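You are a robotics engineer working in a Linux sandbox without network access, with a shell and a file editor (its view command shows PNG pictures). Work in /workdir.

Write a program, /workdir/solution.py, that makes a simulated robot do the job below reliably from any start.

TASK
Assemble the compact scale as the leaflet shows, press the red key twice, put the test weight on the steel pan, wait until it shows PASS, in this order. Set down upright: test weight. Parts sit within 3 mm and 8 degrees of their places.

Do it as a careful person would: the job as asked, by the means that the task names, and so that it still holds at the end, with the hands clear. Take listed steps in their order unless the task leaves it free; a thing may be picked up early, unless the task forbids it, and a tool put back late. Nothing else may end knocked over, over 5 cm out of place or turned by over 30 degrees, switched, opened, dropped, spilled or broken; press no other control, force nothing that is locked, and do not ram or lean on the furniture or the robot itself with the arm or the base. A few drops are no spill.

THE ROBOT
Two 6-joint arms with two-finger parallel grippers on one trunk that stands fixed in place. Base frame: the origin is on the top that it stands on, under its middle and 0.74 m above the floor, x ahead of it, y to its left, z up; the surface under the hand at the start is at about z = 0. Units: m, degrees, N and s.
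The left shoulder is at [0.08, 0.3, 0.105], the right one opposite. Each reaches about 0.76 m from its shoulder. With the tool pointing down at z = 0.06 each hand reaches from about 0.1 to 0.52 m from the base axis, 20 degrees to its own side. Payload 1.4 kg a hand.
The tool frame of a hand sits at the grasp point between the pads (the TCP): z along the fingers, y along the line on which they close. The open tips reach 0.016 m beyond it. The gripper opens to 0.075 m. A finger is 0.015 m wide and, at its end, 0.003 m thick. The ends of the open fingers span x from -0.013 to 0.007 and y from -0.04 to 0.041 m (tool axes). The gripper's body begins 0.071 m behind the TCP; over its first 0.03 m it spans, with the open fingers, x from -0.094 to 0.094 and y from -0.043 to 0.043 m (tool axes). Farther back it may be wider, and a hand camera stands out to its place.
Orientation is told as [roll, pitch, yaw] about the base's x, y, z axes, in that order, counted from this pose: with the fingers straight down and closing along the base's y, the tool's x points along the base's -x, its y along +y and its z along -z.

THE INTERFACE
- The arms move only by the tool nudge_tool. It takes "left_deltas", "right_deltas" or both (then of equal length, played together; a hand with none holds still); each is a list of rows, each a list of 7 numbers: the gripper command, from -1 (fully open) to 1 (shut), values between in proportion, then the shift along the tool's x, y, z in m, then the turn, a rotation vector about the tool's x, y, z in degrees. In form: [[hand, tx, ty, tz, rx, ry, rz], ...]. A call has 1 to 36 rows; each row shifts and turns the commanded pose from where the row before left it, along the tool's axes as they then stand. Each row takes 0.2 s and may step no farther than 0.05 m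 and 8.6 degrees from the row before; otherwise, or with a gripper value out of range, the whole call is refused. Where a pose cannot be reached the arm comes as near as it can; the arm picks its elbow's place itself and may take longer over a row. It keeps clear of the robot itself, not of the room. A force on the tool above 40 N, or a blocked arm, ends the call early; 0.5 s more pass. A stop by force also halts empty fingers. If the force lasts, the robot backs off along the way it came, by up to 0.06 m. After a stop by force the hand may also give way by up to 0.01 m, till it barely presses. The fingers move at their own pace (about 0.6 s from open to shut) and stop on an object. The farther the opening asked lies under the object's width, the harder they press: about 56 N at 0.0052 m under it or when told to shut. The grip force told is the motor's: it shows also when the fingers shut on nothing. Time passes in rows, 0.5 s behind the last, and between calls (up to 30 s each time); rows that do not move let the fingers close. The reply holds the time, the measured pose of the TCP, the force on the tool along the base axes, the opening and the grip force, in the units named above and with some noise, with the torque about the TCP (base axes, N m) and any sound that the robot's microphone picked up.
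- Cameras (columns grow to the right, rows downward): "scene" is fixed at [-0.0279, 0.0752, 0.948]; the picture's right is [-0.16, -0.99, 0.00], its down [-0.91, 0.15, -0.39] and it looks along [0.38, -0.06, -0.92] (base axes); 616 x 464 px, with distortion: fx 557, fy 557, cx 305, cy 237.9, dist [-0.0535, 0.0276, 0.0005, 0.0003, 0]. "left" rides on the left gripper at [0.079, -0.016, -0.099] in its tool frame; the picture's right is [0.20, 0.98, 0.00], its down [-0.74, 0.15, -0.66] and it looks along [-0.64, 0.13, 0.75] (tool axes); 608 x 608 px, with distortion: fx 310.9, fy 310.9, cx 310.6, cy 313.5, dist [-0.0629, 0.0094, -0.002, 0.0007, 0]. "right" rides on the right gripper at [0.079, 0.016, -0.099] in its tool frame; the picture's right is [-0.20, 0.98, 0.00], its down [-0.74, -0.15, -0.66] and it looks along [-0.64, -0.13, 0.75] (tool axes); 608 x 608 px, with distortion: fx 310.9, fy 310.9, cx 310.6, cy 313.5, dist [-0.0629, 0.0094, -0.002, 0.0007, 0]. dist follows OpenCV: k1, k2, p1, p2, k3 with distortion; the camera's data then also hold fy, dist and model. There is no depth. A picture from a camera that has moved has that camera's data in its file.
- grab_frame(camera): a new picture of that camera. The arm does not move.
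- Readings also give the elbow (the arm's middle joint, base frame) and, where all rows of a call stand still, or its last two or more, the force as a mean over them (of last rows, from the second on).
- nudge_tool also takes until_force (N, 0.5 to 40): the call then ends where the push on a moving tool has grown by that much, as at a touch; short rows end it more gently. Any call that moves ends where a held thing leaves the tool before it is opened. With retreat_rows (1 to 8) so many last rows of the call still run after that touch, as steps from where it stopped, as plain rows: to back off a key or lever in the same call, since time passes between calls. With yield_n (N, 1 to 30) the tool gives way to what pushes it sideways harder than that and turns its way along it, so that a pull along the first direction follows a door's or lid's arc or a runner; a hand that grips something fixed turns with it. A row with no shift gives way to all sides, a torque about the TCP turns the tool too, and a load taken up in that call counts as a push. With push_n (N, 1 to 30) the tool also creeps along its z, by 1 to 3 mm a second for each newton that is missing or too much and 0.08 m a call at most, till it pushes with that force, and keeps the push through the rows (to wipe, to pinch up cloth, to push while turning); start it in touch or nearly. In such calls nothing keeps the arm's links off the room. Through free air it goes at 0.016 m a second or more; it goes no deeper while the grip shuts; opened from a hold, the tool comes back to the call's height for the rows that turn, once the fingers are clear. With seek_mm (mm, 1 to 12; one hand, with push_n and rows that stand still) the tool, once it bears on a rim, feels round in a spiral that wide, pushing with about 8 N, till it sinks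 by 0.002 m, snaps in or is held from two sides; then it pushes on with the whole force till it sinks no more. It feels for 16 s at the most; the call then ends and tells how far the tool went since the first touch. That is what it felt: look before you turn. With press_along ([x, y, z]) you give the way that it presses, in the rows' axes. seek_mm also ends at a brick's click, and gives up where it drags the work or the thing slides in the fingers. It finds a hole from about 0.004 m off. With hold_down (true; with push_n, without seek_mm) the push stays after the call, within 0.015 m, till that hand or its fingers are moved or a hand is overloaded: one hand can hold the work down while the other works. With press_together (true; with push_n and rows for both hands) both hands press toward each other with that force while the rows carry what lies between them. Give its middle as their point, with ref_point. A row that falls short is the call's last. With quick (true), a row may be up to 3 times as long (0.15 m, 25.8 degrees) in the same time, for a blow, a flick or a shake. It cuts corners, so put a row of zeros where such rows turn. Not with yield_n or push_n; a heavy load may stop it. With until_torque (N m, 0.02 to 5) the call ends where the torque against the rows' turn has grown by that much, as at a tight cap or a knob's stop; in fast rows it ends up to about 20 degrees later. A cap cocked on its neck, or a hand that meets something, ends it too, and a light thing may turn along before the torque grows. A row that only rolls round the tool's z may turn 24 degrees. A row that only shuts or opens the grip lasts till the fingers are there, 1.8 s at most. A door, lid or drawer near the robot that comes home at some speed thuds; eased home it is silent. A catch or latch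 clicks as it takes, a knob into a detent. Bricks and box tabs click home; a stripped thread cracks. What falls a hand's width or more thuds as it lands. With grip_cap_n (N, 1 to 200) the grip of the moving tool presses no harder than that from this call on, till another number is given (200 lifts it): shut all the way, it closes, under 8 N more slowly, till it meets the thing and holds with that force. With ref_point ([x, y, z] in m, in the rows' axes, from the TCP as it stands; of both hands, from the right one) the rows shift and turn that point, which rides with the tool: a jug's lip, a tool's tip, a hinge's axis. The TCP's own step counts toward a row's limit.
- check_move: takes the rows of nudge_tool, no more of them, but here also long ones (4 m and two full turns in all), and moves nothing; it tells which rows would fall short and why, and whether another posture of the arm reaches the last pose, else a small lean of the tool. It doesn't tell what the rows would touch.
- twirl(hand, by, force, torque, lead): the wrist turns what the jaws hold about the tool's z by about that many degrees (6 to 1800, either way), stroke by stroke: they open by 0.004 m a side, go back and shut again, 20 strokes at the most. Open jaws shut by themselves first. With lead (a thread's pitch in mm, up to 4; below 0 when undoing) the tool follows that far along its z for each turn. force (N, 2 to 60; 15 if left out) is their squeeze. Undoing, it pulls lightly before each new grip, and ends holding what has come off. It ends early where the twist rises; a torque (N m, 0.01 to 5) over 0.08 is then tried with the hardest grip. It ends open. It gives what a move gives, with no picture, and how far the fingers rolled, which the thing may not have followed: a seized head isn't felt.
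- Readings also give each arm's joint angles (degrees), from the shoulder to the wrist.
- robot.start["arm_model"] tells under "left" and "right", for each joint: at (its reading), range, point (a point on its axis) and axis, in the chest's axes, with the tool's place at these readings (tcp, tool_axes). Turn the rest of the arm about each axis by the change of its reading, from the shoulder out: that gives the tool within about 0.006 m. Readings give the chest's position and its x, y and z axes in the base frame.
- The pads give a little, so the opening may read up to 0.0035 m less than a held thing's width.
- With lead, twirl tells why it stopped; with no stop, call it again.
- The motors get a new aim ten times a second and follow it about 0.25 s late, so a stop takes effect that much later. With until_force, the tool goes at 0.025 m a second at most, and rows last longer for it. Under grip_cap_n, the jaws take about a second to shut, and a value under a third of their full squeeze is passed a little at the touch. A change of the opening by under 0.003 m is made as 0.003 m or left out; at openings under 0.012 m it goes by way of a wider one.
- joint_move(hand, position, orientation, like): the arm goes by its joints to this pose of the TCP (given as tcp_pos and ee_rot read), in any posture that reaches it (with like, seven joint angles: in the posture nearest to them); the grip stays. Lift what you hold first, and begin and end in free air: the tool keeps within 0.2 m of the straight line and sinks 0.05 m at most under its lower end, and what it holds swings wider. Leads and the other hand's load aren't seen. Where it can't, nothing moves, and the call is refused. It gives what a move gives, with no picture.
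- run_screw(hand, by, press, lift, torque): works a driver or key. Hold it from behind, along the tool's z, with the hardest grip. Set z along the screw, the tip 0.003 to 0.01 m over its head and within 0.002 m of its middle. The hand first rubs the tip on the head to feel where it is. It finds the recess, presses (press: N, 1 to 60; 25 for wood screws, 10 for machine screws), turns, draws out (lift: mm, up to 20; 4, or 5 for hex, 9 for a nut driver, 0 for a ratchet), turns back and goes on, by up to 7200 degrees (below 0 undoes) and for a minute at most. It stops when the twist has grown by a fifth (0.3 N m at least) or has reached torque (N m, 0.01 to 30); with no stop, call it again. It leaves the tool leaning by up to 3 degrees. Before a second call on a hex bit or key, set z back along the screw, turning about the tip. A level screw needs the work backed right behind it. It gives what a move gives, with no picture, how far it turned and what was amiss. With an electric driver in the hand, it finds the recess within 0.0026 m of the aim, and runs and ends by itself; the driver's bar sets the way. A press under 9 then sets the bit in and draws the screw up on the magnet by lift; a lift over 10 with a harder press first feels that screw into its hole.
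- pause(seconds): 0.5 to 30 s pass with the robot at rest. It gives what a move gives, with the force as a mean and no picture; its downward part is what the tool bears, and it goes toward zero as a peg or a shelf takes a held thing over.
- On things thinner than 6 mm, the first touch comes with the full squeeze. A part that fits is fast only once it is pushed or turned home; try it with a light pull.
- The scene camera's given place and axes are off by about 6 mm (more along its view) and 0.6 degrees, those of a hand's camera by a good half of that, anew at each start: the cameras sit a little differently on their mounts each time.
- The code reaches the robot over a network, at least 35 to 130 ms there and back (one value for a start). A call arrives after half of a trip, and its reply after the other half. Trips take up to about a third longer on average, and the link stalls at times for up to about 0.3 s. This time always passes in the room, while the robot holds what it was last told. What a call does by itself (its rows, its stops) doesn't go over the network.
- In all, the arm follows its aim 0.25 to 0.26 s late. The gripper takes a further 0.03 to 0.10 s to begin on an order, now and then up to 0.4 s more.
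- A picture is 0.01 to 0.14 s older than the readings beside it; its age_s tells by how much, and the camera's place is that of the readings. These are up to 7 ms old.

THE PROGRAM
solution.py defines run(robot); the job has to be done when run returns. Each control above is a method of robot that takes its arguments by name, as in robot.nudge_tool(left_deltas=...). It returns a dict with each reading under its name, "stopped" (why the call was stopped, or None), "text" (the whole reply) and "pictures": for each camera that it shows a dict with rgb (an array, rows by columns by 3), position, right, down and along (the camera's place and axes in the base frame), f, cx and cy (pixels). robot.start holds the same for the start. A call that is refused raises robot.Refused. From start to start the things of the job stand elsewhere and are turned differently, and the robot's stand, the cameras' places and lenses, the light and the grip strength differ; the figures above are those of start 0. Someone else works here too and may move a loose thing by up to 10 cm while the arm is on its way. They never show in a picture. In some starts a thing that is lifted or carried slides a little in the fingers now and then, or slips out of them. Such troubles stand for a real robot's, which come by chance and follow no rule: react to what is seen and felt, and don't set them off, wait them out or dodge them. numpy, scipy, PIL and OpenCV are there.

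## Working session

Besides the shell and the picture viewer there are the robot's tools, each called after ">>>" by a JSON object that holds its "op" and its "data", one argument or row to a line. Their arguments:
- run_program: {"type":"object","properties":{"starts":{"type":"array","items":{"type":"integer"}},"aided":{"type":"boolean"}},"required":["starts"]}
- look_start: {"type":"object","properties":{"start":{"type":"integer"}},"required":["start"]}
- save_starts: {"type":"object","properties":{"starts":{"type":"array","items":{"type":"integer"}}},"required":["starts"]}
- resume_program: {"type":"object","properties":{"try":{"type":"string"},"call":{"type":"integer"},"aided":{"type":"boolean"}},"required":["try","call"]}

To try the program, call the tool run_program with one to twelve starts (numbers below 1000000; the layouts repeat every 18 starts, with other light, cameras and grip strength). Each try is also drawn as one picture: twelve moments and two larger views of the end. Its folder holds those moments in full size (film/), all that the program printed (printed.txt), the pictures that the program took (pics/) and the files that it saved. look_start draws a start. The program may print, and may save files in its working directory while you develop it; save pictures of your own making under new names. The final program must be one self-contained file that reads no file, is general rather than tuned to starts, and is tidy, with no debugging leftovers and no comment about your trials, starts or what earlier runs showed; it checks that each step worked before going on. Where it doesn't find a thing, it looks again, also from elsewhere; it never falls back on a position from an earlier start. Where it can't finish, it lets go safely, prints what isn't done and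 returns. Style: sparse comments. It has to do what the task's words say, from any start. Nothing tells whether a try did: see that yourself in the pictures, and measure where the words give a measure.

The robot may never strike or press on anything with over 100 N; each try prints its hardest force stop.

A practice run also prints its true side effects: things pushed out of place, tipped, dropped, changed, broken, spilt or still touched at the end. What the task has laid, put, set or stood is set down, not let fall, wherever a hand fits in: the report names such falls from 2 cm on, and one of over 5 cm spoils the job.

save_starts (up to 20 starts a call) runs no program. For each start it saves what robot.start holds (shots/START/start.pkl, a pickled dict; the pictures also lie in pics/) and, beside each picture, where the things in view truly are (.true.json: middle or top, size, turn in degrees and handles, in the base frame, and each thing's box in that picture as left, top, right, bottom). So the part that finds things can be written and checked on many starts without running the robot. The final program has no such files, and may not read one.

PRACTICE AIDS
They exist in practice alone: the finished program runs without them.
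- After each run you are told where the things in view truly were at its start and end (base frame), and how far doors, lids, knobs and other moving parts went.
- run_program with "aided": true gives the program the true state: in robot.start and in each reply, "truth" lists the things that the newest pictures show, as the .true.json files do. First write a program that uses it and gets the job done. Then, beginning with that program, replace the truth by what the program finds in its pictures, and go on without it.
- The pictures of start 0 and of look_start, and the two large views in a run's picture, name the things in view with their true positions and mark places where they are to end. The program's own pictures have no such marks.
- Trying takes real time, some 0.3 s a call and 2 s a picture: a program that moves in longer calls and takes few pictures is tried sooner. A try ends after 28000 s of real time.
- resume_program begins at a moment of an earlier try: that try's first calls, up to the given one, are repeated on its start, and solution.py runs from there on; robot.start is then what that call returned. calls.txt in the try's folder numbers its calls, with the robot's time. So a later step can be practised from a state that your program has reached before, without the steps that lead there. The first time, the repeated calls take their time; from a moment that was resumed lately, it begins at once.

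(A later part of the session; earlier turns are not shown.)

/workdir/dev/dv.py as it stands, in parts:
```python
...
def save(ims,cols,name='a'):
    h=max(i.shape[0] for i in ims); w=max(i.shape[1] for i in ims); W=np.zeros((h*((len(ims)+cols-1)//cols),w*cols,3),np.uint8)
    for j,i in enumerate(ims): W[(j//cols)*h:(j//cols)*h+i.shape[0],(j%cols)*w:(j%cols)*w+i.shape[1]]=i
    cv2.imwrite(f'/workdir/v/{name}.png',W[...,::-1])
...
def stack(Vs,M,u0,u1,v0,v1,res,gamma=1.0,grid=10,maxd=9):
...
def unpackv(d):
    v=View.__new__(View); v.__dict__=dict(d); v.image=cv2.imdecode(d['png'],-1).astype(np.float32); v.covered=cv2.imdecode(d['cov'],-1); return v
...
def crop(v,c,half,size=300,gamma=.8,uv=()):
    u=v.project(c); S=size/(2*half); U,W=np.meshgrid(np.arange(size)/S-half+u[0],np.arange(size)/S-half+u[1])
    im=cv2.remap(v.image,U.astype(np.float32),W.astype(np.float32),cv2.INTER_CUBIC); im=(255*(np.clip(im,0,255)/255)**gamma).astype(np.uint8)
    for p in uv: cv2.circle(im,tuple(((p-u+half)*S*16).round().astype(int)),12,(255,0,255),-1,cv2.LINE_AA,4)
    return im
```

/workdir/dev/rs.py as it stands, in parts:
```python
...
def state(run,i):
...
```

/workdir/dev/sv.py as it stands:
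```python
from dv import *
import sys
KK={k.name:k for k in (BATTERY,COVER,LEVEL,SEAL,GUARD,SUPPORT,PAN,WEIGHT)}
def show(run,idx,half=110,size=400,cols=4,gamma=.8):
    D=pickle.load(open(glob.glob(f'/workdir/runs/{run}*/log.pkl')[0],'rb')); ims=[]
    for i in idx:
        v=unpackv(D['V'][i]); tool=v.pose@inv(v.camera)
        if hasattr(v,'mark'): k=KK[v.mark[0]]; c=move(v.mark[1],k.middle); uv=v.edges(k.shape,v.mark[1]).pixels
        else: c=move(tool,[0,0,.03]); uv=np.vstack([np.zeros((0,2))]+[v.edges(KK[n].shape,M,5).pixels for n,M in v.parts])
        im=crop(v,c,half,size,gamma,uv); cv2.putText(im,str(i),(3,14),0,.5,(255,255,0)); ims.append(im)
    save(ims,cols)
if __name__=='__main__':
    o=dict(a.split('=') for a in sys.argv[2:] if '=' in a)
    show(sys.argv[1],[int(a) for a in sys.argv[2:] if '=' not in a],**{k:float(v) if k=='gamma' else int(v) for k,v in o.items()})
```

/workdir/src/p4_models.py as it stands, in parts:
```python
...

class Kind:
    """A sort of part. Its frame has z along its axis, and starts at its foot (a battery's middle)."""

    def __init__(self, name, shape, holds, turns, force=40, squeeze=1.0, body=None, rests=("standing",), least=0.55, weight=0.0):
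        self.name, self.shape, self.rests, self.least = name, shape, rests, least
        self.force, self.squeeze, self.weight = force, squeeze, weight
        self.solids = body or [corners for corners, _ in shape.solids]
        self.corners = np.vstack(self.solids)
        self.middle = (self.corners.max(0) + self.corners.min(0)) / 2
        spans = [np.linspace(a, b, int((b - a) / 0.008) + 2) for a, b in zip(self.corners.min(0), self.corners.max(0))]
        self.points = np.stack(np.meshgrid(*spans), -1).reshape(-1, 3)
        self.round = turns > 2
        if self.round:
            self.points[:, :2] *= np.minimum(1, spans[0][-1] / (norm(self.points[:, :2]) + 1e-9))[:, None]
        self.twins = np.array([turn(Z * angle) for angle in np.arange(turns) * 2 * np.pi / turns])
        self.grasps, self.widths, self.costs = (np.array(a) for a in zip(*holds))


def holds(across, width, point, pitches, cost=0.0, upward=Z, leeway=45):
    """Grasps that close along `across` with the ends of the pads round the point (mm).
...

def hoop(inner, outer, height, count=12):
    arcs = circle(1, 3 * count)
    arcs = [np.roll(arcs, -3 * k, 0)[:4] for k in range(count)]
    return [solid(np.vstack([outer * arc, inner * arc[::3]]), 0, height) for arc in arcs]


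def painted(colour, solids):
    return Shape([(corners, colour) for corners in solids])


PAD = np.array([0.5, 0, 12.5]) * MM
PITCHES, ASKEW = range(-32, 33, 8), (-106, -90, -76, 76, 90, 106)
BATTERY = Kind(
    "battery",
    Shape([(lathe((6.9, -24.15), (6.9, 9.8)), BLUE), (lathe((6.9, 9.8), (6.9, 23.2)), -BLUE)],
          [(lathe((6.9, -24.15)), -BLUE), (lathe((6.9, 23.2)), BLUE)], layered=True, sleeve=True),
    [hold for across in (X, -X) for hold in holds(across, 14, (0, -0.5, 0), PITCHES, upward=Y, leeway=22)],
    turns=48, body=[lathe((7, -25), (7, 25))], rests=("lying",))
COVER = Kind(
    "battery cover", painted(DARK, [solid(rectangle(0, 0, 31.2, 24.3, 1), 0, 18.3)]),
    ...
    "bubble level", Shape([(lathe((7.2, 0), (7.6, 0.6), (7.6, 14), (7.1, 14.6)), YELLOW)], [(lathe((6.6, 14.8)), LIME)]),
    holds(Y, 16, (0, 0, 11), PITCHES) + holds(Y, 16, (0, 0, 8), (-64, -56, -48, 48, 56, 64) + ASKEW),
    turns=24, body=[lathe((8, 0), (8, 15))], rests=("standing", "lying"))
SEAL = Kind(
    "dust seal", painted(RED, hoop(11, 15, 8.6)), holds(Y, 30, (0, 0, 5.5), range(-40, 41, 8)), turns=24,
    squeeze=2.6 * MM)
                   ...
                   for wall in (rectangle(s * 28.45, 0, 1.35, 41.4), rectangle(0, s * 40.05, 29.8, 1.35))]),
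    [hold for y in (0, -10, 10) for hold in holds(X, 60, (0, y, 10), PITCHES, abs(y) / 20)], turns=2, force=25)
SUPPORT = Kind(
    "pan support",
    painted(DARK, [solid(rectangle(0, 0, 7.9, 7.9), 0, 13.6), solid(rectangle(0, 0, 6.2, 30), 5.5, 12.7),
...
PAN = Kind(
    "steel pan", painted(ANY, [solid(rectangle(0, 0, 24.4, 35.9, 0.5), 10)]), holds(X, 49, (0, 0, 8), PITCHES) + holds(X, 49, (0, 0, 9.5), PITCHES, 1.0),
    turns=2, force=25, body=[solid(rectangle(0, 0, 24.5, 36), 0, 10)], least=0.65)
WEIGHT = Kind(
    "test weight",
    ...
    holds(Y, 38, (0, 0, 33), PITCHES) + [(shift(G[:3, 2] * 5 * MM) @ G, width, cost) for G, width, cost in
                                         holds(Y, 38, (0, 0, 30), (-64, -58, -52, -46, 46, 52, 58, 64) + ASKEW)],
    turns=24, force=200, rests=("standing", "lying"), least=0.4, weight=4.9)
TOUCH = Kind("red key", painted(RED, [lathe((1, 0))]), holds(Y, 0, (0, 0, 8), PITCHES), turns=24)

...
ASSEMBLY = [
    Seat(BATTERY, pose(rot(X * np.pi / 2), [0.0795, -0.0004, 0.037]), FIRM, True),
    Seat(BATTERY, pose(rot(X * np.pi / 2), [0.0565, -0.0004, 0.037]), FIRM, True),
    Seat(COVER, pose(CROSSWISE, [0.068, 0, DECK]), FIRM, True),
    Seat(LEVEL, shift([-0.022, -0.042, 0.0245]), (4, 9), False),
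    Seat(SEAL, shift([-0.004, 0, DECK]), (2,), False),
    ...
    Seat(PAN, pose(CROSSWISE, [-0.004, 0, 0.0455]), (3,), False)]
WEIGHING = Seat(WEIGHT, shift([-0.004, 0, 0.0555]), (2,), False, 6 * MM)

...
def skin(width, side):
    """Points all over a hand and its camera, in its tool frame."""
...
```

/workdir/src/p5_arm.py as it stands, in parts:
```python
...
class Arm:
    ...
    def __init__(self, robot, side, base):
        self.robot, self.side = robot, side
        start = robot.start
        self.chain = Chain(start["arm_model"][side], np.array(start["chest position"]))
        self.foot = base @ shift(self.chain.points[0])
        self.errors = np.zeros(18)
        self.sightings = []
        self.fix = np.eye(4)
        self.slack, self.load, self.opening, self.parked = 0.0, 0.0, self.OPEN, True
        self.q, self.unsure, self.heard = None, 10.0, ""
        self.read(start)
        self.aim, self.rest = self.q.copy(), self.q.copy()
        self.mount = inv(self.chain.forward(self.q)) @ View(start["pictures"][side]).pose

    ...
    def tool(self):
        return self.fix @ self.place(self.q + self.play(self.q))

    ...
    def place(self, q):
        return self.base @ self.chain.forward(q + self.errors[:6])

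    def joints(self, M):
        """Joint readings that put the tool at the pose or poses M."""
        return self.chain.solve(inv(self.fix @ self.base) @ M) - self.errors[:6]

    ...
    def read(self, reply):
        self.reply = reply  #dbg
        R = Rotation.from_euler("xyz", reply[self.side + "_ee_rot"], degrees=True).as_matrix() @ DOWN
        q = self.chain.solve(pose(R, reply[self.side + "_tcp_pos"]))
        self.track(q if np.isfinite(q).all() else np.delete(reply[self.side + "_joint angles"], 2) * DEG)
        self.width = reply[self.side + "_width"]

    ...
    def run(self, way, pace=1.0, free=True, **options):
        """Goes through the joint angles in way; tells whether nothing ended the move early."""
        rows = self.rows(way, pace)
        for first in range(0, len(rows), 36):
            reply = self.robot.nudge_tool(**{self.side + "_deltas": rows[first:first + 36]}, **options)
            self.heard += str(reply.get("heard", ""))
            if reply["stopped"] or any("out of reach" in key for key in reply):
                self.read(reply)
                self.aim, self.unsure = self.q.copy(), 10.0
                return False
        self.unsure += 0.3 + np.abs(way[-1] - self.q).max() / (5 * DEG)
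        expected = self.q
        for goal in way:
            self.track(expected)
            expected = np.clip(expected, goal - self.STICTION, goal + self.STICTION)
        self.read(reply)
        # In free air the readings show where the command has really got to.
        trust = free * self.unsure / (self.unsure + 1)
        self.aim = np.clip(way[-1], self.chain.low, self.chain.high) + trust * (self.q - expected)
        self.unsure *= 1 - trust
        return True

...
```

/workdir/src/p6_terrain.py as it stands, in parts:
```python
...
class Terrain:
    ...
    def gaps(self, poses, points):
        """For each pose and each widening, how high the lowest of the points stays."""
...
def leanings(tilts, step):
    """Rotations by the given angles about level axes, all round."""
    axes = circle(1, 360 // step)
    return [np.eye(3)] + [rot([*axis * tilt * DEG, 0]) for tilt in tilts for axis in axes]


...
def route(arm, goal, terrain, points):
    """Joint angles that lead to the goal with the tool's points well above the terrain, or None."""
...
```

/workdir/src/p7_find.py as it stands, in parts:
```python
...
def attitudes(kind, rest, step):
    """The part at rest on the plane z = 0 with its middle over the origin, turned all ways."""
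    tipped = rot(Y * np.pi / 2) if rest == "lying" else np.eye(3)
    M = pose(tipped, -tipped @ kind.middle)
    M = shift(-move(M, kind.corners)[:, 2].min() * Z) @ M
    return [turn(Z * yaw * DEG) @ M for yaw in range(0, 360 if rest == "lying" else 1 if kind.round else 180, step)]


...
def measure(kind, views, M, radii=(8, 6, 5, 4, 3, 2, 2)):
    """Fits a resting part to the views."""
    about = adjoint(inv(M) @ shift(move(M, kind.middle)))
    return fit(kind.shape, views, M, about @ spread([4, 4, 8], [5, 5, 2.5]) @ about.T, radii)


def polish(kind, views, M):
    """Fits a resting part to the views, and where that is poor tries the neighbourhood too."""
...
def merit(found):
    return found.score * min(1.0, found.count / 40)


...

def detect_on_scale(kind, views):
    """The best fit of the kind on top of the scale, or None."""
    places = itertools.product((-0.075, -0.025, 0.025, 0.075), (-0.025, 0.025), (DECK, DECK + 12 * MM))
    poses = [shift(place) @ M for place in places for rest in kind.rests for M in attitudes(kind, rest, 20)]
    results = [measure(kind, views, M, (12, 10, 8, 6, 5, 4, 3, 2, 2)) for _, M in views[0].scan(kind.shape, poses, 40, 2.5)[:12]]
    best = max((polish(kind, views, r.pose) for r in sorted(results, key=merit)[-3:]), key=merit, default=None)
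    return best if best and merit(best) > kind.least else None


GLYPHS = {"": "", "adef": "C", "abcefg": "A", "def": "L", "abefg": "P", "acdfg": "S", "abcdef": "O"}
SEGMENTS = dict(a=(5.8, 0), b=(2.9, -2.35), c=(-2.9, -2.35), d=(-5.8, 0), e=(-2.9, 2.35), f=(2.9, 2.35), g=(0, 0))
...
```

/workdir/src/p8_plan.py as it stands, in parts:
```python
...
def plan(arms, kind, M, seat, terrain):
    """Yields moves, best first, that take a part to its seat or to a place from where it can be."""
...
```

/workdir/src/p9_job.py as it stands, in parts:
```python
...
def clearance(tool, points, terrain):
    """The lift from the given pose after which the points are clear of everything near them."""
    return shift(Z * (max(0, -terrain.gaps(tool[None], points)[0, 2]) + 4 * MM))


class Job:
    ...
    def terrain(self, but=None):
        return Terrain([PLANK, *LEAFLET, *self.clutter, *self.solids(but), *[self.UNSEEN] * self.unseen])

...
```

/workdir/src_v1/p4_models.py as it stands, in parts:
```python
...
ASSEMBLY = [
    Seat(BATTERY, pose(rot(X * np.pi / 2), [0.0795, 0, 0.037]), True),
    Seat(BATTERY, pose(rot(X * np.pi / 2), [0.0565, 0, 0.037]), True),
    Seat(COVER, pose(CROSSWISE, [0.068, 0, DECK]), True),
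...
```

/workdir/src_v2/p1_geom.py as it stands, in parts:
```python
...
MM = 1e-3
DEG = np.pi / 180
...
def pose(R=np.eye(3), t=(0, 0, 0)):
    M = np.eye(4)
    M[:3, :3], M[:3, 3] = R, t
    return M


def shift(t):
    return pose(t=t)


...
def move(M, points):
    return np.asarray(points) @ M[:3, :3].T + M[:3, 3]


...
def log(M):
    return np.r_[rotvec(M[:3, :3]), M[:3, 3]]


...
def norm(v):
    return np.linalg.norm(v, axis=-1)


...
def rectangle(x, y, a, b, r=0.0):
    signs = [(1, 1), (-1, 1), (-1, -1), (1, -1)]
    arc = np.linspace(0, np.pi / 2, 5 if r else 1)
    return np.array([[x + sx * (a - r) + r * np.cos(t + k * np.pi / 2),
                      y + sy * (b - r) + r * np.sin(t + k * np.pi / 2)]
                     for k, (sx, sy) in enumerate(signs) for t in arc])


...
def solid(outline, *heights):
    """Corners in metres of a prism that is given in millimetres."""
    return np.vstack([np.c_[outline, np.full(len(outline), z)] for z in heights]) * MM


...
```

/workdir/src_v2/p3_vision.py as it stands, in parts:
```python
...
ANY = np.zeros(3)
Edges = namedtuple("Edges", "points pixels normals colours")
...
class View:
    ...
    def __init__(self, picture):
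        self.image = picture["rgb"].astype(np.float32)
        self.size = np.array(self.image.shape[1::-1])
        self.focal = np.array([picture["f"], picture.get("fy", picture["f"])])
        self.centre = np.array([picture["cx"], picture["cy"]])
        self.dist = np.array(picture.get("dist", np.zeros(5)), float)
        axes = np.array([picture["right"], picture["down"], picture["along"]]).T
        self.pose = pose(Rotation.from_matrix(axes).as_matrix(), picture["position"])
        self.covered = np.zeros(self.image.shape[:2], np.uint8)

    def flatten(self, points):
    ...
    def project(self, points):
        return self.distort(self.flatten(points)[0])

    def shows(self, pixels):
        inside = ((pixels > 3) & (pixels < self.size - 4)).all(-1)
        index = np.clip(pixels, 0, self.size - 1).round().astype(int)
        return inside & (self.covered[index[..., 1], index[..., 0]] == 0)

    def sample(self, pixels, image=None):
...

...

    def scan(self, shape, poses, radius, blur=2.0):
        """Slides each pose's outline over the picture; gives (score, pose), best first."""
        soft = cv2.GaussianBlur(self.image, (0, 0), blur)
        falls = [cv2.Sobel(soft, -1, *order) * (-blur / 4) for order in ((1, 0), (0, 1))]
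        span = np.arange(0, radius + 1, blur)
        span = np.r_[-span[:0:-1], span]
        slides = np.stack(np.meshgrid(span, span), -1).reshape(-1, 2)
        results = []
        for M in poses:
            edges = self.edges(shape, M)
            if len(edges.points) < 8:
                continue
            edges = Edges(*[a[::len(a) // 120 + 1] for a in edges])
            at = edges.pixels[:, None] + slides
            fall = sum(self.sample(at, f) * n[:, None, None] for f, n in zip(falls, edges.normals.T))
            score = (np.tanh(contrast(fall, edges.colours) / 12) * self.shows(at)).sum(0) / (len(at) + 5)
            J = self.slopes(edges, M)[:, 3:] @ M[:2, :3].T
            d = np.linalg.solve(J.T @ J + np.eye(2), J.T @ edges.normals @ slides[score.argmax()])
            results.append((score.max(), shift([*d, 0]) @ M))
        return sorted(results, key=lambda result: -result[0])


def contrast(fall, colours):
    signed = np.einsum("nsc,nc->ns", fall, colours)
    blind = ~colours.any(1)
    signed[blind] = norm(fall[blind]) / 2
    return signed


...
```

>>> {"op": "run_program", "data": {
  "starts": [12],
  "aided": true
}}

```text
start 12: the program ran to its end; ended at 11 s after 68 calls; force stops 0; side effects: none; picture: runs/027_start12/film.png
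truly, at the start (base frame, m): dust seal middle [0.18, 0.233, 0.013], turned -91.0 degrees; steel pan middle [0.406, -0.139, 0.014], turned 151.0 degrees; pan guard middle [0.415, -0.259, 0.017], turned 120.0 degrees; penlight battery middle [0.175, 0.015, 0.014], turned 160.0 degrees; penlight battery middle [0.185, 0.091, 0.016], turned -159.0 degrees; battery cover middle [0.422, 0.124, 0.018], turned -4.0 degrees; bubble level middle [0.279, 0.179, 0.017], turned 178.0 degrees; pan support middle [0.186, -0.106, 0.016], turned -59.0 degrees; red key middle [0.255, -0.032, 0.031], slid to -0.0 (shut 0.0, open 0.002); test weight middle [0.281, -0.186, 0.042], turned 34.0 degrees; steel pan top [0.406, -0.139, 0.019], turned 151.0 degrees; compact scale middle [0.318, 0.002, 0.03], turned -90.0 degrees; leaflet middle [0.573, 0.04, 0.133], turned -91.0 degrees; scale job board middle [0.318, 0.002, 0.012], turned -90.0 degrees; grey key middle [0.232, -0.032, 0.031], slid to -0.0 (shut 0.0, open 0.002); duster middle [0.568, 0.702, 0.021], its own corners [[0.507, 0.675, 0.001], [0.473, 0.751, 0.004], [0.582, 0.651, 0.042], [0.623, 0.618, 0.001]], 21% lying open
truly, at the end (base frame, m): dust seal middle [0.18, 0.233, 0.013], turned -91.0 degrees; steel pan middle [0.406, -0.139, 0.014], turned 151.0 degrees; pan guard middle [0.415, -0.259, 0.017], turned 120.0 degrees; penlight battery middle [0.175, 0.015, 0.014], turned 160.0 degrees; penlight battery middle [0.185, 0.091, 0.016], turned -159.0 degrees; battery cover middle [0.422, 0.124, 0.018], turned -4.0 degrees; bubble level middle [0.279, 0.179, 0.017], turned 178.0 degrees; pan support middle [0.186, -0.106, 0.016], turned -59.0 degrees; red key middle [0.255, -0.032, 0.031], slid to -0.0 (shut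 0.0, open 0.002); test weight middle [0.281, -0.186, 0.042], turned 34.0 degrees; steel pan top [0.406, -0.139, 0.019], turned 151.0 degrees; compact scale middle [0.318, 0.002, 0.03], turned -90.0 degrees; leaflet middle [0.573, 0.04, 0.133], turned -91.0 degrees; scale job board middle [0.318, 0.002, 0.012], turned -90.0 degrees; grey key middle [0.232, -0.032, 0.031], slid to -0.0 (shut 0.0, open 0.002); duster middle [0.568, 0.702, 0.021], its own corners [[0.507, 0.675, 0.001], [0.473, 0.751, 0.004], [0.582, 0.651, 0.042], [0.623, 0.618, 0.001]], 21% lying open
truly, parts that move: red key slides from 0 (shut) to 2 (open) mm: -0 at the start, -0 to -0 on the way, -0 at the end; grey key slides from 0 (shut) to 2 (open) mm: -0 at the start, -0 to -0 on the way, -0 at the end
0 ['151ok', '147ok', '142ok', '137okt', '133okt', '128okt', '123okt', '118okt', '114okt']
1 ['154ok', '150ok', '146ok', '141ok', '137ok', '132okt', '127okt', '123okt', '118okt']
2 ['157okt', '154ok', '150ok', '146ok', '142ok', '137okt', '132okt', '127okt', '123okt']
22 ['147NOt', '142okt', '137okt', '132ok', '126ok', '121okt', '116okt', '112okt', '107okt']
23 ['149okt', '144okt', '139ok', '134ok', '129okt', '124ok', '119okt', '115okt', '110okt']
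11 ['172NOt', '171NOt', '168NOt', '164NOt', '159NOt', '152NOt', '145NOt', '136NOt', '-']
12 ['168NOt', '166NOt', '162NOt', '158NOt', '152NOt', '146NOt', '138NOt', '131NOt', '-']
13 ['163NOt', '161NOt', '157NOt', '152NOt', '146NOt', '140NOt', '133NOt', '-', '-']
```

```bash
cd /workdir/dev && cat > rs3.py <<'E'
from rs import *
job,arm,part,v=state('026_start12',52)
part=[p for p in job.loose if p.kind is SEAL][0]; T=job.terrain(part); T2=job.terrain()
seen=set()
for m in plan(job.arms,SEAL,part.pose,ASSEMBLY[4].pose,T):
    if m.tool.tobytes() in seen: continue
    seen.add(m.tool.tobytes())
    sk=skin(.044,'left'); rise=clearance(m.tool,sk,T2); goal=shift(.012*Z)@rise@m.tool
    arm.opening=.044
    print(round(m.cost,1),m.staged,m.tool[:3,2].round(2),rise[2,3].round(3),(arm.joints(m.tool)/DEG).round(),(arm.joints(goal)/DEG).round(),T2.gaps(np.array([arm.tool,goal]),sk).round(3).tolist(),route(arm,goal,T2,sk) is not None)
print((arm.chain.low/DEG).round(),(arm.chain.high/DEG).round(), (arm.q/DEG).round(), arm.errors[:6]/DEG)
E
python3 rs3.py
```

```text
2.2 False [ 0.35 -0.08 -0.93] 0.056 [ 24. -51. 155.  53.  92.  35.] [ 24. -48. 139.  67.  92.  35.] [[0.033, 0.033, 0.029], [0.072, 0.07, 0.016]] True
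2.3 False [ 0.22 -0.12 -0.97] 0.021 [ 16. -41. 152.  52.  85.  28.] [ 16. -41. 145.  60.  85.  28.] [[0.033, 0.033, 0.029], [0.037, 0.034, 0.016]] True
2.4 False [ 0.07 -0.02 -1.  ] 0.032 [ 23. -25. 145.  54.  88.  21.] [ 23. -28. 136.  65.  88.  21.] [[0.033, 0.033, 0.029], [0.045, 0.045, 0.016]] True
[-148.  -88.    2.  -88.    2. -118.] [173. 118. 175.  88. 178. 118.] [ 24. -10. 128.  66.  74. -41.] [0.04134478 0.57099236 1.0823948  1.79921956 1.36688495 4.36360014]
```

```bash
cd /workdir && grep -n "!!\|slipped\|SLID" runs/02[2-6]*/log.txt | cut -c1-220; grep -n -B8 -A6 "slipped" runs/026_start9/log.txt | cut -c1-200 | head -40
```

```text
runs/024_start1/log.txt:171:c306 v82 ASTRAY the dust seal has slipped from the hand
runs/024_start1/log.txt:186:c357 v96 ASTRAY the dust seal has slipped from the hand
runs/024_start1/log.txt:201:c408 v110 ASTRAY the dust seal has slipped from the hand
runs/024_start1/log.txt:216:c459 v124 ASTRAY the dust seal has slipped from the hand
runs/024_start1/log.txt:231:c510 v138 ASTRAY the dust seal has slipped from the hand
runs/024_start1/log.txt:246:c561 v152 ASTRAY the dust seal has slipped from the hand
runs/024_start1/log.txt:261:c612 v166 ASTRAY the dust seal has slipped from the hand
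runs/024_start1/log.txt:276:c662 v180 !! nudge_tool stopped in row 2 (left hand): the held thing left the tool; the commanded pose is now the measured one []
runs/024_start1/log.txt:278:c663 v180 ASTRAY the dust seal has slipped from the hand
runs/024_start5/log.txt:157:c265 v63 ASTRAY the dust seal has slipped from the hand
runs/024_start5/log.txt:172:c317 v77 ASTRAY the dust seal has slipped from the hand
runs/025_start1/log.txt:114:c242 v63 !! nudge_tool None [('left hand out of reach, approached as far as the arm can', 'row 21 (row 21: the arm would meet the other arm; short by 0.026 m and 0.0 degrees)')]
runs/025_start10/log.txt:147:c281 v75 SLID
runs/025_start10/log.txt:180:c316 v87 SLID
runs/025_start8/log.txt:295:c503 v134 !! nudge_tool stopped in row 3 (left hand): the force on the tool passed its limit at 40 N (the readings are from after the stop); the commanded pose is now the measured one []
runs/026_start9/log.txt:191:c344 v89 !! nudge_tool stopped in row 8 (right hand): the held thing left the tool; the commanded pose is now the measured one []
runs/026_start9/log.txt:193:c345 v89 ASTRAY the steel pan has slipped from the hand
185-c336 v86    align [0.6 0.7 1.4] [0.3 -0.2 0.1]
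186-c337 v87 hover True 0.99 138 [-0.1 0.0 0.3] [0.5 0.6 0.3]
187-c338 v87    align [-0.3 0.1 -1.0] [0.1 0.1 0.1]
188-c338 v87 down [-0.1 0.1 -0.1 0.6 0.1 0.9]
189-c339 v87 shut 48.30 49.00 23.40
190-c342 v89 held True 0.91 0.97 99 [-0.1 -0.1 -0.1 -0.2 0.0 0.1] 48.30 err[0.1 -0.5 -0.2] tilt 0
191-c344 v89 !! nudge_tool stopped in row 8 (right hand): the held thing left the tool; the commanded pose is now the measured one []
192-c344 v89 SAYS ['stopped in row 8 (right hand): the held thing left the tool; the commanded pose is now the measured one'] ['stopped in row 8 (right hand)']
193:c345 v89 ASTRAY the steel pan has slipped from the hand
194-c387 v101 found steel pan 0.84 err[44.2 69.3 16.4] tilt 45
195-c387 v101 found test weight 0.67 err[-0.2 -0.4 -1.7] tilt 0
```

```bash
cd /workdir/dev && tail -n +194 ../runs/026_start9/log.txt | cut -c1-150 | head -20; python3 - <<'E'
from sv import *
D=pickle.load(open('/workdir/runs/026_start9/log.pkl','rb')); ims=[]
for i in (100,101,102,103):
    v=unpackv(D['V'][i]); ims.append(crop(v,np.array([.023,-.065,.03]),120,450,.8))
save(ims,2)
print([t for t in D['V'][101]['truth'] if 'pan' in t['name']])
E
```

```text
c387 v101 found steel pan 0.84 err[44.2 69.3 16.4] tilt 45
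c387 v101 found test weight 0.67 err[-0.2 -0.4 -1.7] tilt 0Traceback (most recent call last):
  File "<stdin>", line 4, in <module>
IndexError: list index out of range
```

View /workdir/v/a.png

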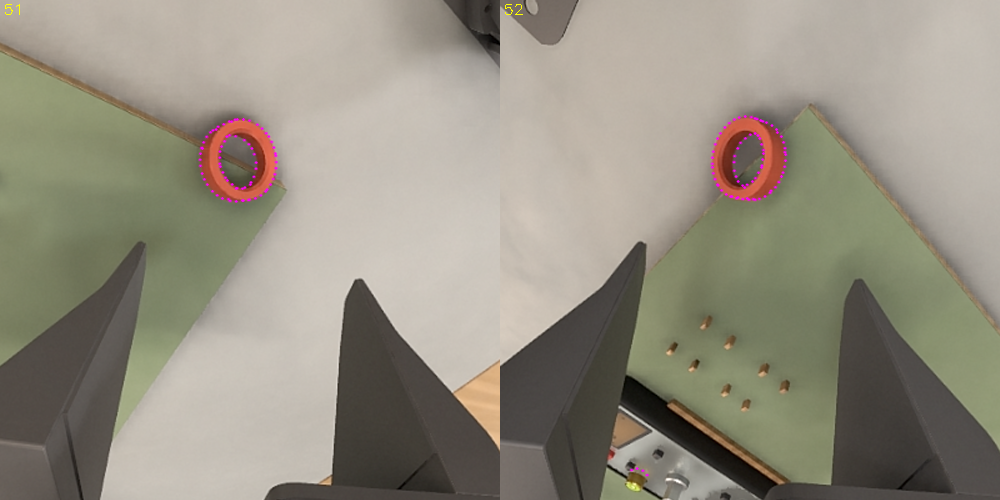

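```bash
cd /workdir/dev && python3 - <<'E'
from sv import *
D=pickle.load(open('/workdir/runs/026_start9/log.pkl','rb')); ims=[]
for i in (100,101,98,99):
    v=unpackv(D['V'][i]); ims.append(crop(v,np.array([.023,-.065,.03]),120,450,.8))
save(ims,2)
print([t for t in D['V'][101]['truth'] if 'pan' in t['name']])
E
```

```text
[{'name': 'steel pan', 'centre': [0.391, -0.013, 0.03], 'size': [0.049, 0.072, 0.01], 'yaw': -90.0, 'tilt': 45, 'foot_top_z': [0.009, 0.051]}, {'name': 'pan guard', 'centre': [0.364, 0.052, 0.038], 'size': [0.06, 0.083, 0.018], 'yaw': 90.0, 'tilt': 0, 'foot_top_z': [0.029, 0.047]}, {'name': 'pan support', 'centre': [0.364, 0.052, 0.046], 'size': [0.044, 0.067, 0.014], 'yaw': -90.0, 'tilt': 0, 'foot_top_z': [0.039, 0.053]}]
```

View /workdir/v/a.png

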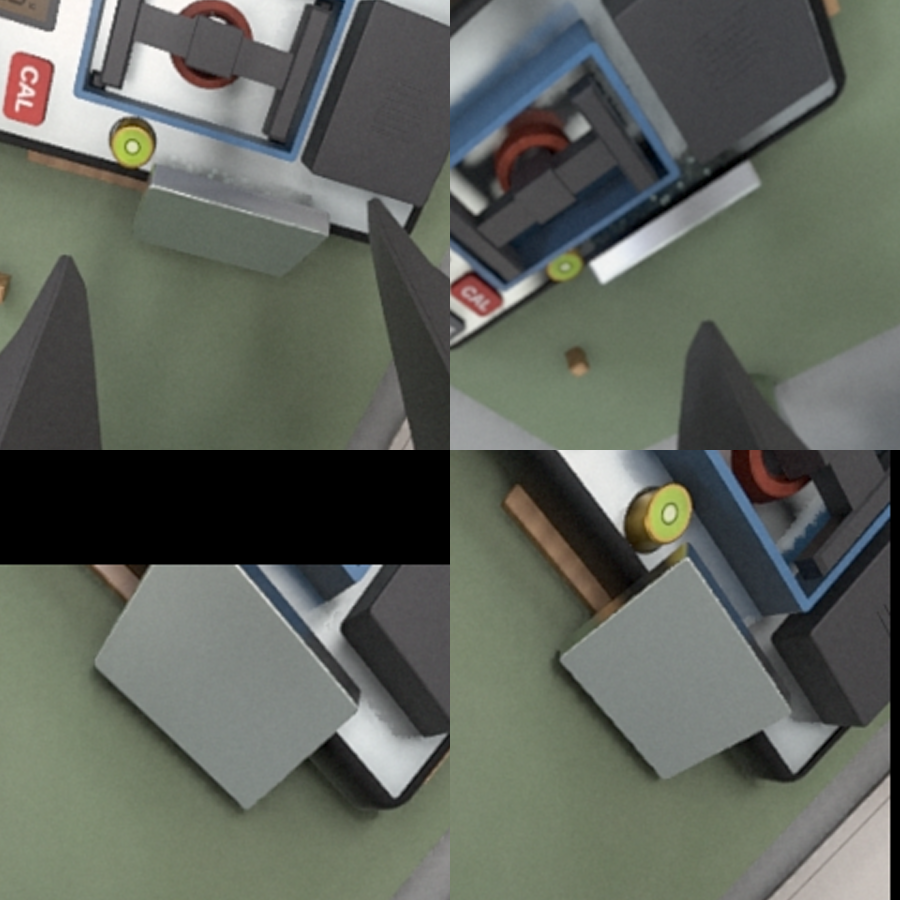

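```bash
cd /workdir && for r in 026_start2 026_start11 026_start13 026_start14; do echo == $r; grep -n "" runs/$r/log.txt | awk '/PLAN test weight/{buf=""} {buf=buf"\n"$0} END{print buf}' | grep -E " off | within | push |SEATED" | cut -d' ' -f3- | cut -c1-130; done; cd dev; cat land.py; python3 land.py battery 2>/dev/null | tail -50
```

```text
== 026_start2
off [-1.1 0.1 2.0] [-0.2 -0.1 -0.0]
within 6.50 [0.1 -1.8 0.5] [0.1 0.3 0.0] [-0.7 0.3 -4.4] 
push 2 [0.3 -2.9 -1.4] [-0.5 0.3 0.0] [-1.0 0.0 1.9] 
within 4.00 [0.4 -2.5 -0.6] [-0.2 0.2 0.0] [-0.2 0.0 -0.2] 
SEATED test weight 0.68 [0.3 -1.9 0.5] [-0.4 0.1 0.0] 0.69 [0.4 -2.3 0.7] err[-0.7 0.1 1.0] tilt 0
== 026_start11
off [-0.2 -0.5 3.7] [-2.1 -0.3 0.0]
off [0.3 -0.6 0.4] [-0.3 -0.1 0.0]
within 6.50 [1.3 -0.0 3.2] [0.1 -0.2 -0.0] [0.5 0.4 -3.9] 
push 2 [0.6 -2.1 -0.1] [-0.7 0.1 0.0] [-1.3 -1.2 0.5] 
within 4.00 [1.0 -1.2 0.7] [-0.6 0.5 0.0] [3.9 1.4 2.0] 
SEATED test weight 0.65 [0.8 -1.3 0.2] [-0.4 0.1 0.0] 0.71 [0.9 -1.6 0.6] err[-0.2 0.7 0.7] tilt 0
== 026_start13
off [-0.2 -2.1 1.9] [-2.7 -1.4 -0.0]
off [-0.1 -0.8 2.6] [-0.1 -0.4 0.0]
within 6.50 [0.1 0.0 -0.2] [0.1 -0.2 0.0] [0.5 0.6 -2.8] 
push 2 [0.1 -0.3 -2.6] [-0.5 0.3 -0.0] [-1.4 -0.9 -0.3] 
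within 4.00 [-0.0 -0.1 -1.4] [-0.3 0.1 -0.0] [-1.4 -0.7 0.3] 
SEATED test weight 0.68 [-0.1 0.1 0.7] [0.1 0.9 0.0] 0.71 [-0.2 -0.0 1.1] err[-0.1 0.1 1.2] tilt 0
== 026_start14
off [-1.8 -1.1 -0.2] [-0.6 -0.6 -0.0]
off [-1.1 -1.5 -2.1] [-0.0 0.2 0.0]
off [-0.9 -1.1 0.6] [0.1 0.2 0.0]
within 6.50 [-0.4 -0.8 1.3] [0.2 -0.0 -0.0] [-2.6 -2.9 -6.7] 
push 2 [-0.6 -0.8 -0.6] [0.1 0.2 0.0] [0.8 1.3 1.6] 
within 4.00 [-0.7 -1.3 -0.6] [-0.2 0.4 0.0] [-0.2 -0.8 0.8] 
SEATED test weight 0.73 [-1.1 -1.2 0.8] [-0.4 0.0 0.0] 0.73 [-1.4 -1.5 1.1] err[-1.1 -1.2 1.3] tilt 0
import re,glob,sys,numpy as np
np.set_printoptions(suppress=True,linewidth=200,precision=1)
R={}
for f in sorted(glob.glob('/workdir/runs/02[2-9]*/log.txt')+glob.glob('/workdir/runs/03*/log.txt')):
    k=None; n=0
    for l in open(f):
        if ' PLAN ' in l: k=re.search(r'PLAN (.*) (left|right)',l).group(1); n=0; side=l.split(k)[1].split()[0]
        v=[np.array(list(map(float,a.split()))) for a in re.findall(r'\[([-0-9. ]+)\]',l)]
        if ' held ' in l: err=v[1] if len(v)>1 else np.zeros(3); known='held True' in l
        if ' off ' in l: off=v[0]
        if ' within 6.5' in l:
            n+=1; R.setdefault(k,[]).append((f.split('/')[-2],n,off,v[0],v[1],err,side))
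for k,L in R.items():
    ok=np.array([r[3][2]<6.5 for r in L]); first=np.array([r[1]==1 for r in L])
    print(k,'n',len(L),'ok',ok.sum(),'first',ok[first].sum(),'/',first.sum())
    if k in sys.argv[1:]:
        for r in sorted(L,key=lambda r:(r[3][2]<6.5,r[0])):
            if r[1]<=3: print('  ',r[0][:3],r[0][9:],r[6][0],r[1],'off',r[2][:2],'at',r[3],'turn',r[4],'true',(r[3]-r[5])[:2])
   026 2 r 1 off [-0.2 -0.8] at [-0.9 -0.3 12.6] turn [-2.8  0.  -0.3] true [-0.5 -0.6]
   026 2 r 2 off [-0.5  0.1] at [-1.1 -0.4 12.6] turn [ 1.  -0.   0.4] true [-0.5 -0.6]
   026 2 r 3 off [-0.2 -0.6] at [-0.3 -0.6 11.9] turn [ 0.2 -0.   0.1] true [ 0.5 -1.5]
   022 3 l 1 off [0.2 1.1] at [ 0.5 -0.4  5. ] turn [-0.2 -0.   0. ] true [0.5 0.4]
   022 3 l 1 off [-0.   0.6] at [ 0.6 -1.6  2.8] turn [-0.3  0.   0.2] true [0.5 0.4]
   023 0 r 1 off [ 1.2 -0.3] at [ 1.  -0.1  4.4] turn [ 1.2 -0.  -0. ] true [0.5 0.4]
   023 0 r 1 off [ 1.2 -0.6] at [1.7 0.4 4.8] turn [ 0.5  0.  -0. ] true [1.5 0.4]
   023 1 l 1 off [-0.6  0.1] at [-0.1  0.4  5. ] turn [-0.2 -0.  -0.1] true [0.5 0.4]
   023 5 l 1 off [ 0.  -0.6] at [0.3 0.4 4.6] turn [ 0.4 -0.   0.4] true [0.5 0.4]
   023 5 l 1 off [0.1 1. ] at [0.1 0.9 5.2] turn [ 0.1 -0.  -0.2] true [0.5 0.4]
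   023 6 l 1 off [-0.9 -0.2] at [ 1.  -0.7  4.3] turn [0.1 0.  0. ] true [0.5 0.4]
   024 1 l 1 off [-0.5  1.3] at [-0.4  0.1  5.2] turn [ 0.1 -0.  -0. ] true [-0.5  0.4]
   024 1 l 2 off [-0.4  0.3] at [-0.3  0.9  5.8] turn [0.3 0.  0.1] true [-0.5  0.4]
   024 4 l 1 off [-0.7 -0.1] at [-0.  -0.   4.9] turn [-0.4  0.   0.3] true [0.5 0.4]
   024 4 l 1 off [ 1.  -0.5] at [ 0.8 -0.6  4. ] turn [ 0.2  0.  -0.1] true [0.5 0.4]
   024 5 l 1 off [-0.7  1.1] at [-0.6  0.3  4.8] turn [-0.  -0.  -0.2] true [-0.5  0.4]
   024 5 l 1 off [-0.3  0.7] at [0.5 0.3 5.2] turn [0.4 0.  0.1] true [ 0.5 -0.6]
   024 6 r 1 off [ 1.3 -0.3] at [0.8 0.6 4. ] turn [ 0.1 -0.  -0. ] true [0.5 0.4]
   024 6 l 1 off [ 0.2 -0.5] at [0.2 0.2 5.2] turn [0.2 0.  0.1] true [ 0.5 -0.6]
   025 1 l 1 off [-0.8  0.1] at [-0.7  1.1  5.6] turn [ 0.2 -0.  -0.1] true [-0.5  0.4]
   025 1 l 1 off [-1.2  0.2] at [-0.   0.9  5.7] turn [0.1 0.  0. ] true [ 0.5 -0.6]
   025 10 l 1 off [ 0.3 -0.2] at [0.2 0.1 6.2] turn [-0.  -0.  -0.2] true [0.5 0.4]
   025 10 l 1 off [0.4 1.2] at [0.5 0.4 4.9] turn [-0.2 -0.  -0.4] true [0.5 0.4]
   025 4 l 1 off [-0.5  0.6] at [0.1 0.1 4.9] turn [-0.1 -0.  -0.1] true [0.5 0.4]
   025 4 l 1 off [ 1.1 -0.3] at [ 0.3 -0.4  3.5] turn [-0.1 -0.  -0.1] true [0.5 0.4]
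   025 6 r 1 off [1.2 0.5] at [0.5 0.5 4.3] turn [0.  0.  0.2] true [0.5 0.4]
   025 6 l 1 off [-0.1  0.7] at [0.2 0.2 4.8] turn [ 0.4 -0.  -0.3] true [0.5 0.4]
   025 7 r 1 off [ 1.  -0.1] at [0.8 1.  4.1] turn [-0.7  0.   0.1] true [0.5 0.4]
   025 7 l 1 off [ 0.2 -0.6] at [0.5 1.1 5.7] turn [-0.1 -0.   0.3] true [0.5 0.4]
   025 8 l 1 off [-0.6  1.1] at [-0.1  1.4  5.5] turn [-0.  0.  0.] true [0.5 0.4]
   025 8 l 1 off [-0.6  0.4] at [0.5 0.7 5.5] turn [ 0.3 -0.   0.2] true [0.5 0.4]
   026 11 r 1 off [-0.8  0.3] at [0.2 0.4 4.6] turn [0.  0.  0.4] true [0.5 0.4]
   026 11 l 1 off [-1.4 -0.1] at [-0.1  1.   5.1] turn [-0.3  0.   0.2] true [-0.5  0.4]
   026 12 l 1 off [-0.4  0.2] at [-0.2  0.7  5. ] turn [-0.1  0.   0.2] true [0.5 0.4]
   026 12 r 1 off [ 0.4 -0.4] at [-0.   0.3  5.1] turn [-0.1 -0.  -0.1] true [0.5 0.4]
   026 13 l 1 off [-1.2 -0. ] at [-0.2  0.1  4.7] turn [0.2 0.  0. ] true [-0.5  0.4]
   026 13 l 1 off [-1.3  0. ] at [-0.   0.1  4.3] turn [ 0.  -0.  -0.1] true [-0.5  0.4]
   026 14 r 2 off [ 0.3 -0.3] at [0.5 0.7 5.3] turn [ 0.1 -0.   0.2] true [0.5 0.4]
   026 14 r 1 off [ 0.8 -0.2] at [0.4 0.7 6.1] turn [ 0.3 -0.   0.2] true [0.5 0.4]
   026 2 r 1 off [-0.9 -0.8] at [-0.4 -0.1  6.1] turn [-0.1  0.   0.2] true [0.5 0.4]
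   026 2 l 1 off [-0.4 -0.8] at [-0.   0.4  5.4] turn [-0.1  0.  -0. ] true [-0.5  0.4]
   026 9 l 1 off [ 0.3 -0.7] at [0.1 0.4 5.4] turn [-0.3  0.   0.2] true [0.5 0.4]
   026 9 l 1 off [-0.5  0.4] at [ 0.3 -0.1  5. ] turn [ 1.5 -0.   0.2] true [0.5 0.4]
battery cover n 29 ok 17 first 11 / 17
bubble level n 14 ok 14 first 14 / 14
pan guard n 11 ok 11 first 11 / 11
pan support n 15 ok 11 first 7 / 11
steel pan n 16 ok 16 first 11 / 11
test weight n 11 ok 11 first 11 / 11
dust seal n 18 ok 14 first 10 / 11
```

```bash
cd /workdir && cp -r src src_v3 && python3 - <<'E'
import re
def sub(f,a,b,n=1):
    s=open(f).read(); assert s.count(a)>=1,(f,a); assert n==0 or s.count(a)==n,(f,a,s.count(a)); open(f,'w').write(s.replace(a,b))
f='src/p3_vision.py'
sub(f,'''        self.covered = np.zeros(self.image.shape[:2], np.uint8)
''','''        self.covered = np.zeros(self.image.shape[:2], np.uint8)
''')
sub(f,'''    def scan(self, shape, poses, radius, blur=2.0):
        """Slides each pose's outline over the picture; gives (score, pose), best first."""
        soft = cv2.GaussianBlur(self.image, (0, 0), blur)
        falls = [cv2.Sobel(soft, -1, *order) * (-blur / 4) for order in ((1, 0), (0, 1))]
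        span = np.arange(0, radius + 1, blur)
''','''    def falls(self, blur):
        soft = cv2.GaussianBlur(self.image, (0, 0), blur)
        return [cv2.Sobel(soft, -1, *order) * (-blur / 4) for order in ((1, 0), (0, 1))]

    def agreement(self, falls, edges, at):
        """For each column of pixels, how well the picture shows the edges with their points there."""
        fall = sum(self.sample(at, f) * n[:, None, None] for f, n in zip(falls, edges.normals.T))
        return (np.tanh(contrast(fall, edges.colours) / 12) * self.shows(at)).sum(0) / (len(at) + 5)

    def scan(self, shape, poses, radius, blur):
        """Slides each pose's outline over the picture; gives (score, pose), best first."""
        falls, span = self.falls(blur), np.arange(0, radius + 1, blur)
''')
sub(f,'''            edges = self.edges(shape, M)
            if len(edges.points) < 8:
                continue
            edges = Edges(*[a[::len(a) // 120 + 1] for a in edges])
            at = edges.pixels[:, None] + slides
            fall = sum(self.sample(at, f) * n[:, None, None] for f, n in zip(falls, edges.normals.T))
            score = (np.tanh(contrast(fall, edges.colours) / 12) * self.shows(at)).sum(0) / (len(at) + 5)
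''','''            edges = thinned(self.edges(shape, M), 120)
            if len(edges.points) < 8:
                continue
            score = self.agreement(falls, edges, edges.pixels[:, None] + slides)
''')
sub(f,'''def contrast(fall, colours):''','''def thinned(edges, count):
    return Edges(*[a[::len(a) // count + 1] for a in edges])


def contrast(fall, colours):''')

f='src/p4_models.py'
sub(f,'''        spans = [np.linspace(a, b, int((b - a) / 0.008) + 2) for a, b in zip(self.corners.min(0), self.corners.max(0))]
        self.points = np.stack(np.meshgrid(*spans), -1).reshape(-1, 3)
        self.round = turns > 2
        if self.round:
            self.points[:, :2] *= np.minimum(1, spans[0][-1] / (norm(self.points[:, :2]) + 1e-9))[:, None]
''','''        self.round = turns > 2
        self.points = lattice(self.corners, 8 * MM, False)
        self.crust = np.vstack([lattice(corners, 5 * MM, True) for corners in self.solids])
''')
sub(f,'''class Kind:''','''def lattice(corners, step, hollow):
    """Points all through the bounds of a solid, or only on their top and sides."""
    spans = [np.linspace(a, b, int((b - a) / step) + 2) for a, b in zip(corners.min(0), corners.max(0))]
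    points = np.stack(np.meshgrid(*spans), -1)
    kept = np.ones(points.shape[:3], bool)
    kept[1:-1, 1:-1, :-1] = not hollow
    points[..., :2] *= np.minimum(1, norm(corners[:, :2]).max() / (norm(points[..., :2]) + 1e-9))[..., None]
    return points[kept]


class Kind:''')
sub(f,'''def hoop(''','''def endwise(length, middle):
    return [hold for across in (Z, -Z) for hold in holds(across, length, (0, 0, middle), [0], ROUGH, upward=Y)]


def hoop(''')
sub(f,'''PITCHES, ASKEW = range(-32, 33, 8), (-106, -90, -76, 76, 90, 106)
''','''PITCHES, ASKEW = range(-32, 33, 8), (-106, -90, -76, 76, 90, 106)
# A grasp of this cost only serves to get a part out of an awkward place.
ROUGH, WIDE = 6.0, range(-48, 49, 16)
''')
sub(f,'''upward=Y, leeway=22)],
''','''upward=Y, leeway=22)]
    + endwise(50, 0),
''')
sub(f,'''(-64, -56, -48, 48, 56, 64) + ASKEW),
''','''(-64, -56, -48, 48, 56, 64) + ASKEW)
    + endwise(15, 7.5),
''')
sub(f,'''PITCHES, abs(y) / 20)], turns=2, force=25)''','''PITCHES, abs(y) / 20)]
    + [hold for y in (-40, 40) for hold in holds(Y, 2.7, (0, y, 10), WIDE, ROUGH)]
    + [hold for x in (-28.5, 28.5) for hold in holds(X, 2.7, (x, 0, 10), WIDE, ROUGH + 1)], turns=2, force=25)''')
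sub(f,'''    "steel pan", painted(ANY, [solid(rectangle(0, 0, 24.4, 35.9, 0.5), 10)]), holds(X, 49, (0, 0, 8), PITCHES) + holds(X, 49, (0, 0, 9.5), PITCHES, 1.0),
''','''    "steel pan", painted(ANY, [solid(rectangle(0, 0, 24.4, 35.9, 0.5), 10)]),
    holds(X, 49, (0, 0, 8), PITCHES) + holds(X, 49, (0, 0, 9.5), PITCHES, 1.0) + holds(Y, 72, (0, 0, 6), WIDE, ROUGH),
''')
sub(f,'''(-64, -58, -52, -46, 46, 52, 58, 64) + ASKEW)],
''','''(-64, -58, -52, -46, 46, 52, 58, 64) + ASKEW)]
    + endwise(66, 33),
''')
sub(f,'[0.0795, -0.0004, 0.037]','[0.0795, 0, 0.037]'); sub(f,'[0.0565, -0.0004, 0.037]','[0.0565, 0, 0.037]')
sub(f,'(2,), False, 6 * MM)','(), False, 6 * MM)')

f='src/p5_arm.py'
sub(f,'''        self.q, self.unsure, self.heard = None, 10.0, ""
''','''        self.q, self.unsure, self.heard, self.emptied = None, 10.0, "", False
''')
sub(f,'''                self.aim, self.unsure = self.q.copy(), 10.0
''','''                self.aim, self.unsure = self.q.copy(), 10.0
                self.emptied |= "left the tool" in str(reply["stopped"])
''')

f='src/p7_find.py'
s=open(f).read(); a=s.index('def detect_on_scale'); b=s.index('GLYPHS =')
s=s[:a]+'''def perches(kind, terrain, centre):
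    """Yields attitudes, each with the places near the centre at which the part sinks lowest in it."""
    span = np.arange(-80, 81, 4) * MM
    places = centre[:2] + np.stack(np.meshgrid(span, span), -1).reshape(-1, 2)
    cells, ground = np.ravel_multi_index(terrain.cells(places), terrain.CELLS), terrain.heights.ravel()
    for flat in (M for rest in kind.rests for M in attitudes(kind, rest, 12)):
        poses = [pose(lean @ flat[:3, :3]) @ shift(-kind.middle) for lean in leanings((7, 14, 22, 31, 41, 52, 65, 80), 45)]
        heights = []
        for crust in (np.float32(move(M, kind.crust)) for M in poses):
            offsets = (crust[:, :2] / MM).round().astype(int) @ [terrain.CELLS[1], 1]
            heights.append((ground.take(cells + offsets[:, None], mode="clip") - crust[:, 2:]).max(0))
        lowest = np.min(heights, 0)
        for M, height in zip(poses, heights):
            if (height < lowest + 1.5 * MM).any():
                yield M, np.c_[places, height][height < lowest + 1.5 * MM]


def borne(kind, M, terrain):
    """Whether a part at the pose M touches the terrain without being sunk in it."""
    crust = move(M, kind.crust)
    gaps = [crust[:, 2] - heights[terrain.cells(crust)] for heights in (terrain.heights, terrain.widened[1])]
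    return (gaps[0] < -6 * MM).mean() < 0.1 and gaps[1].min() < 5 * MM


def detect_fallen(kind, views, terrain, centre):
    """The best fit of the kind near the centre, lying on or against anything, or None."""
    falls, guesses = [view.falls(2.5) for view in views], []
    for M, places in perches(kind, terrain, centre):
        scores = np.zeros(len(places))
        for view, fall in zip(views, falls):
            edges = thinned(view.edges(kind.shape, shift(places[norm(places - centre).argmin()]) @ M), 60)
            if len(edges.points):
                scores += view.agreement(fall, edges, view.project(move(M, edges.points)[:, None] + places))
        guesses.append((scores.max(), shift(places[scores.argmax()]) @ M))
    guesses.sort(key=lambda guess: -guess[0])
    results = [measure(kind, views, M) for _, M in guesses[:25]]
    results += [polish(kind, views, r.pose) for r in sorted(results, key=merit)[-3:]]
    return max((r for r in results if merit(r) > kind.least and borne(kind, r.pose, terrain)), key=merit, default=None)


'''+s[b:]
open(f,'w').write(s)
E
cd dev && cat > f1.py <<'E'
from rs import *
job,arm,part,v=state('026_start9',101)
D=pickle.load(open('/workdir/runs/026_start9/log.pkl','rb'))
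job.loose=[p for p in job.loose if p.kind not in (PAN,)]
T=job.terrain()
for idx in ((100,101),(99,100,101),(98,99,100)):
    V=[unpackv(D['V'][i]) for i in idx]; t=time.time()
    r=detect_fallen(PAN,V,T,np.array([.01,-.05,.04])); print(idx,r and (r.score,r.count,(move(r.pose,PAN.middle)/MM).round(1),r.pose[:3,2].round(2)),round(time.time()-t,1))
print([(k.name,len(k.crust),len(k.points)) for k in KK.values()])
E
python3 f1.py
```

```text
(100, 101) (np.float64(0.7962264150943397), 211, array([-1.2, -1. , 57.7]), array([0.03, 0.04, 1.  ])) 6.5
(99, 100, 101) (np.float64(0.960431654676259), 267, array([ 22.7, -65.1,  30.8]), array([ 0.  , -0.72,  0.7 ])) 7.2
(98, 99, 100) (np.float64(0.9491017964071856), 317, array([ 23. , -65.4,  30.7]), array([ 0.  , -0.71,  0.71])) 7.0
[('battery', 148, 72), ('battery cover', 338, 288), ('bubble level', 89, 48), ('dust seal', 300, 75), ('pan guard', 620, 432), ('pan support', 341, 210), ('steel pan', 326, 264), ('test weight', 634, 360)]
```

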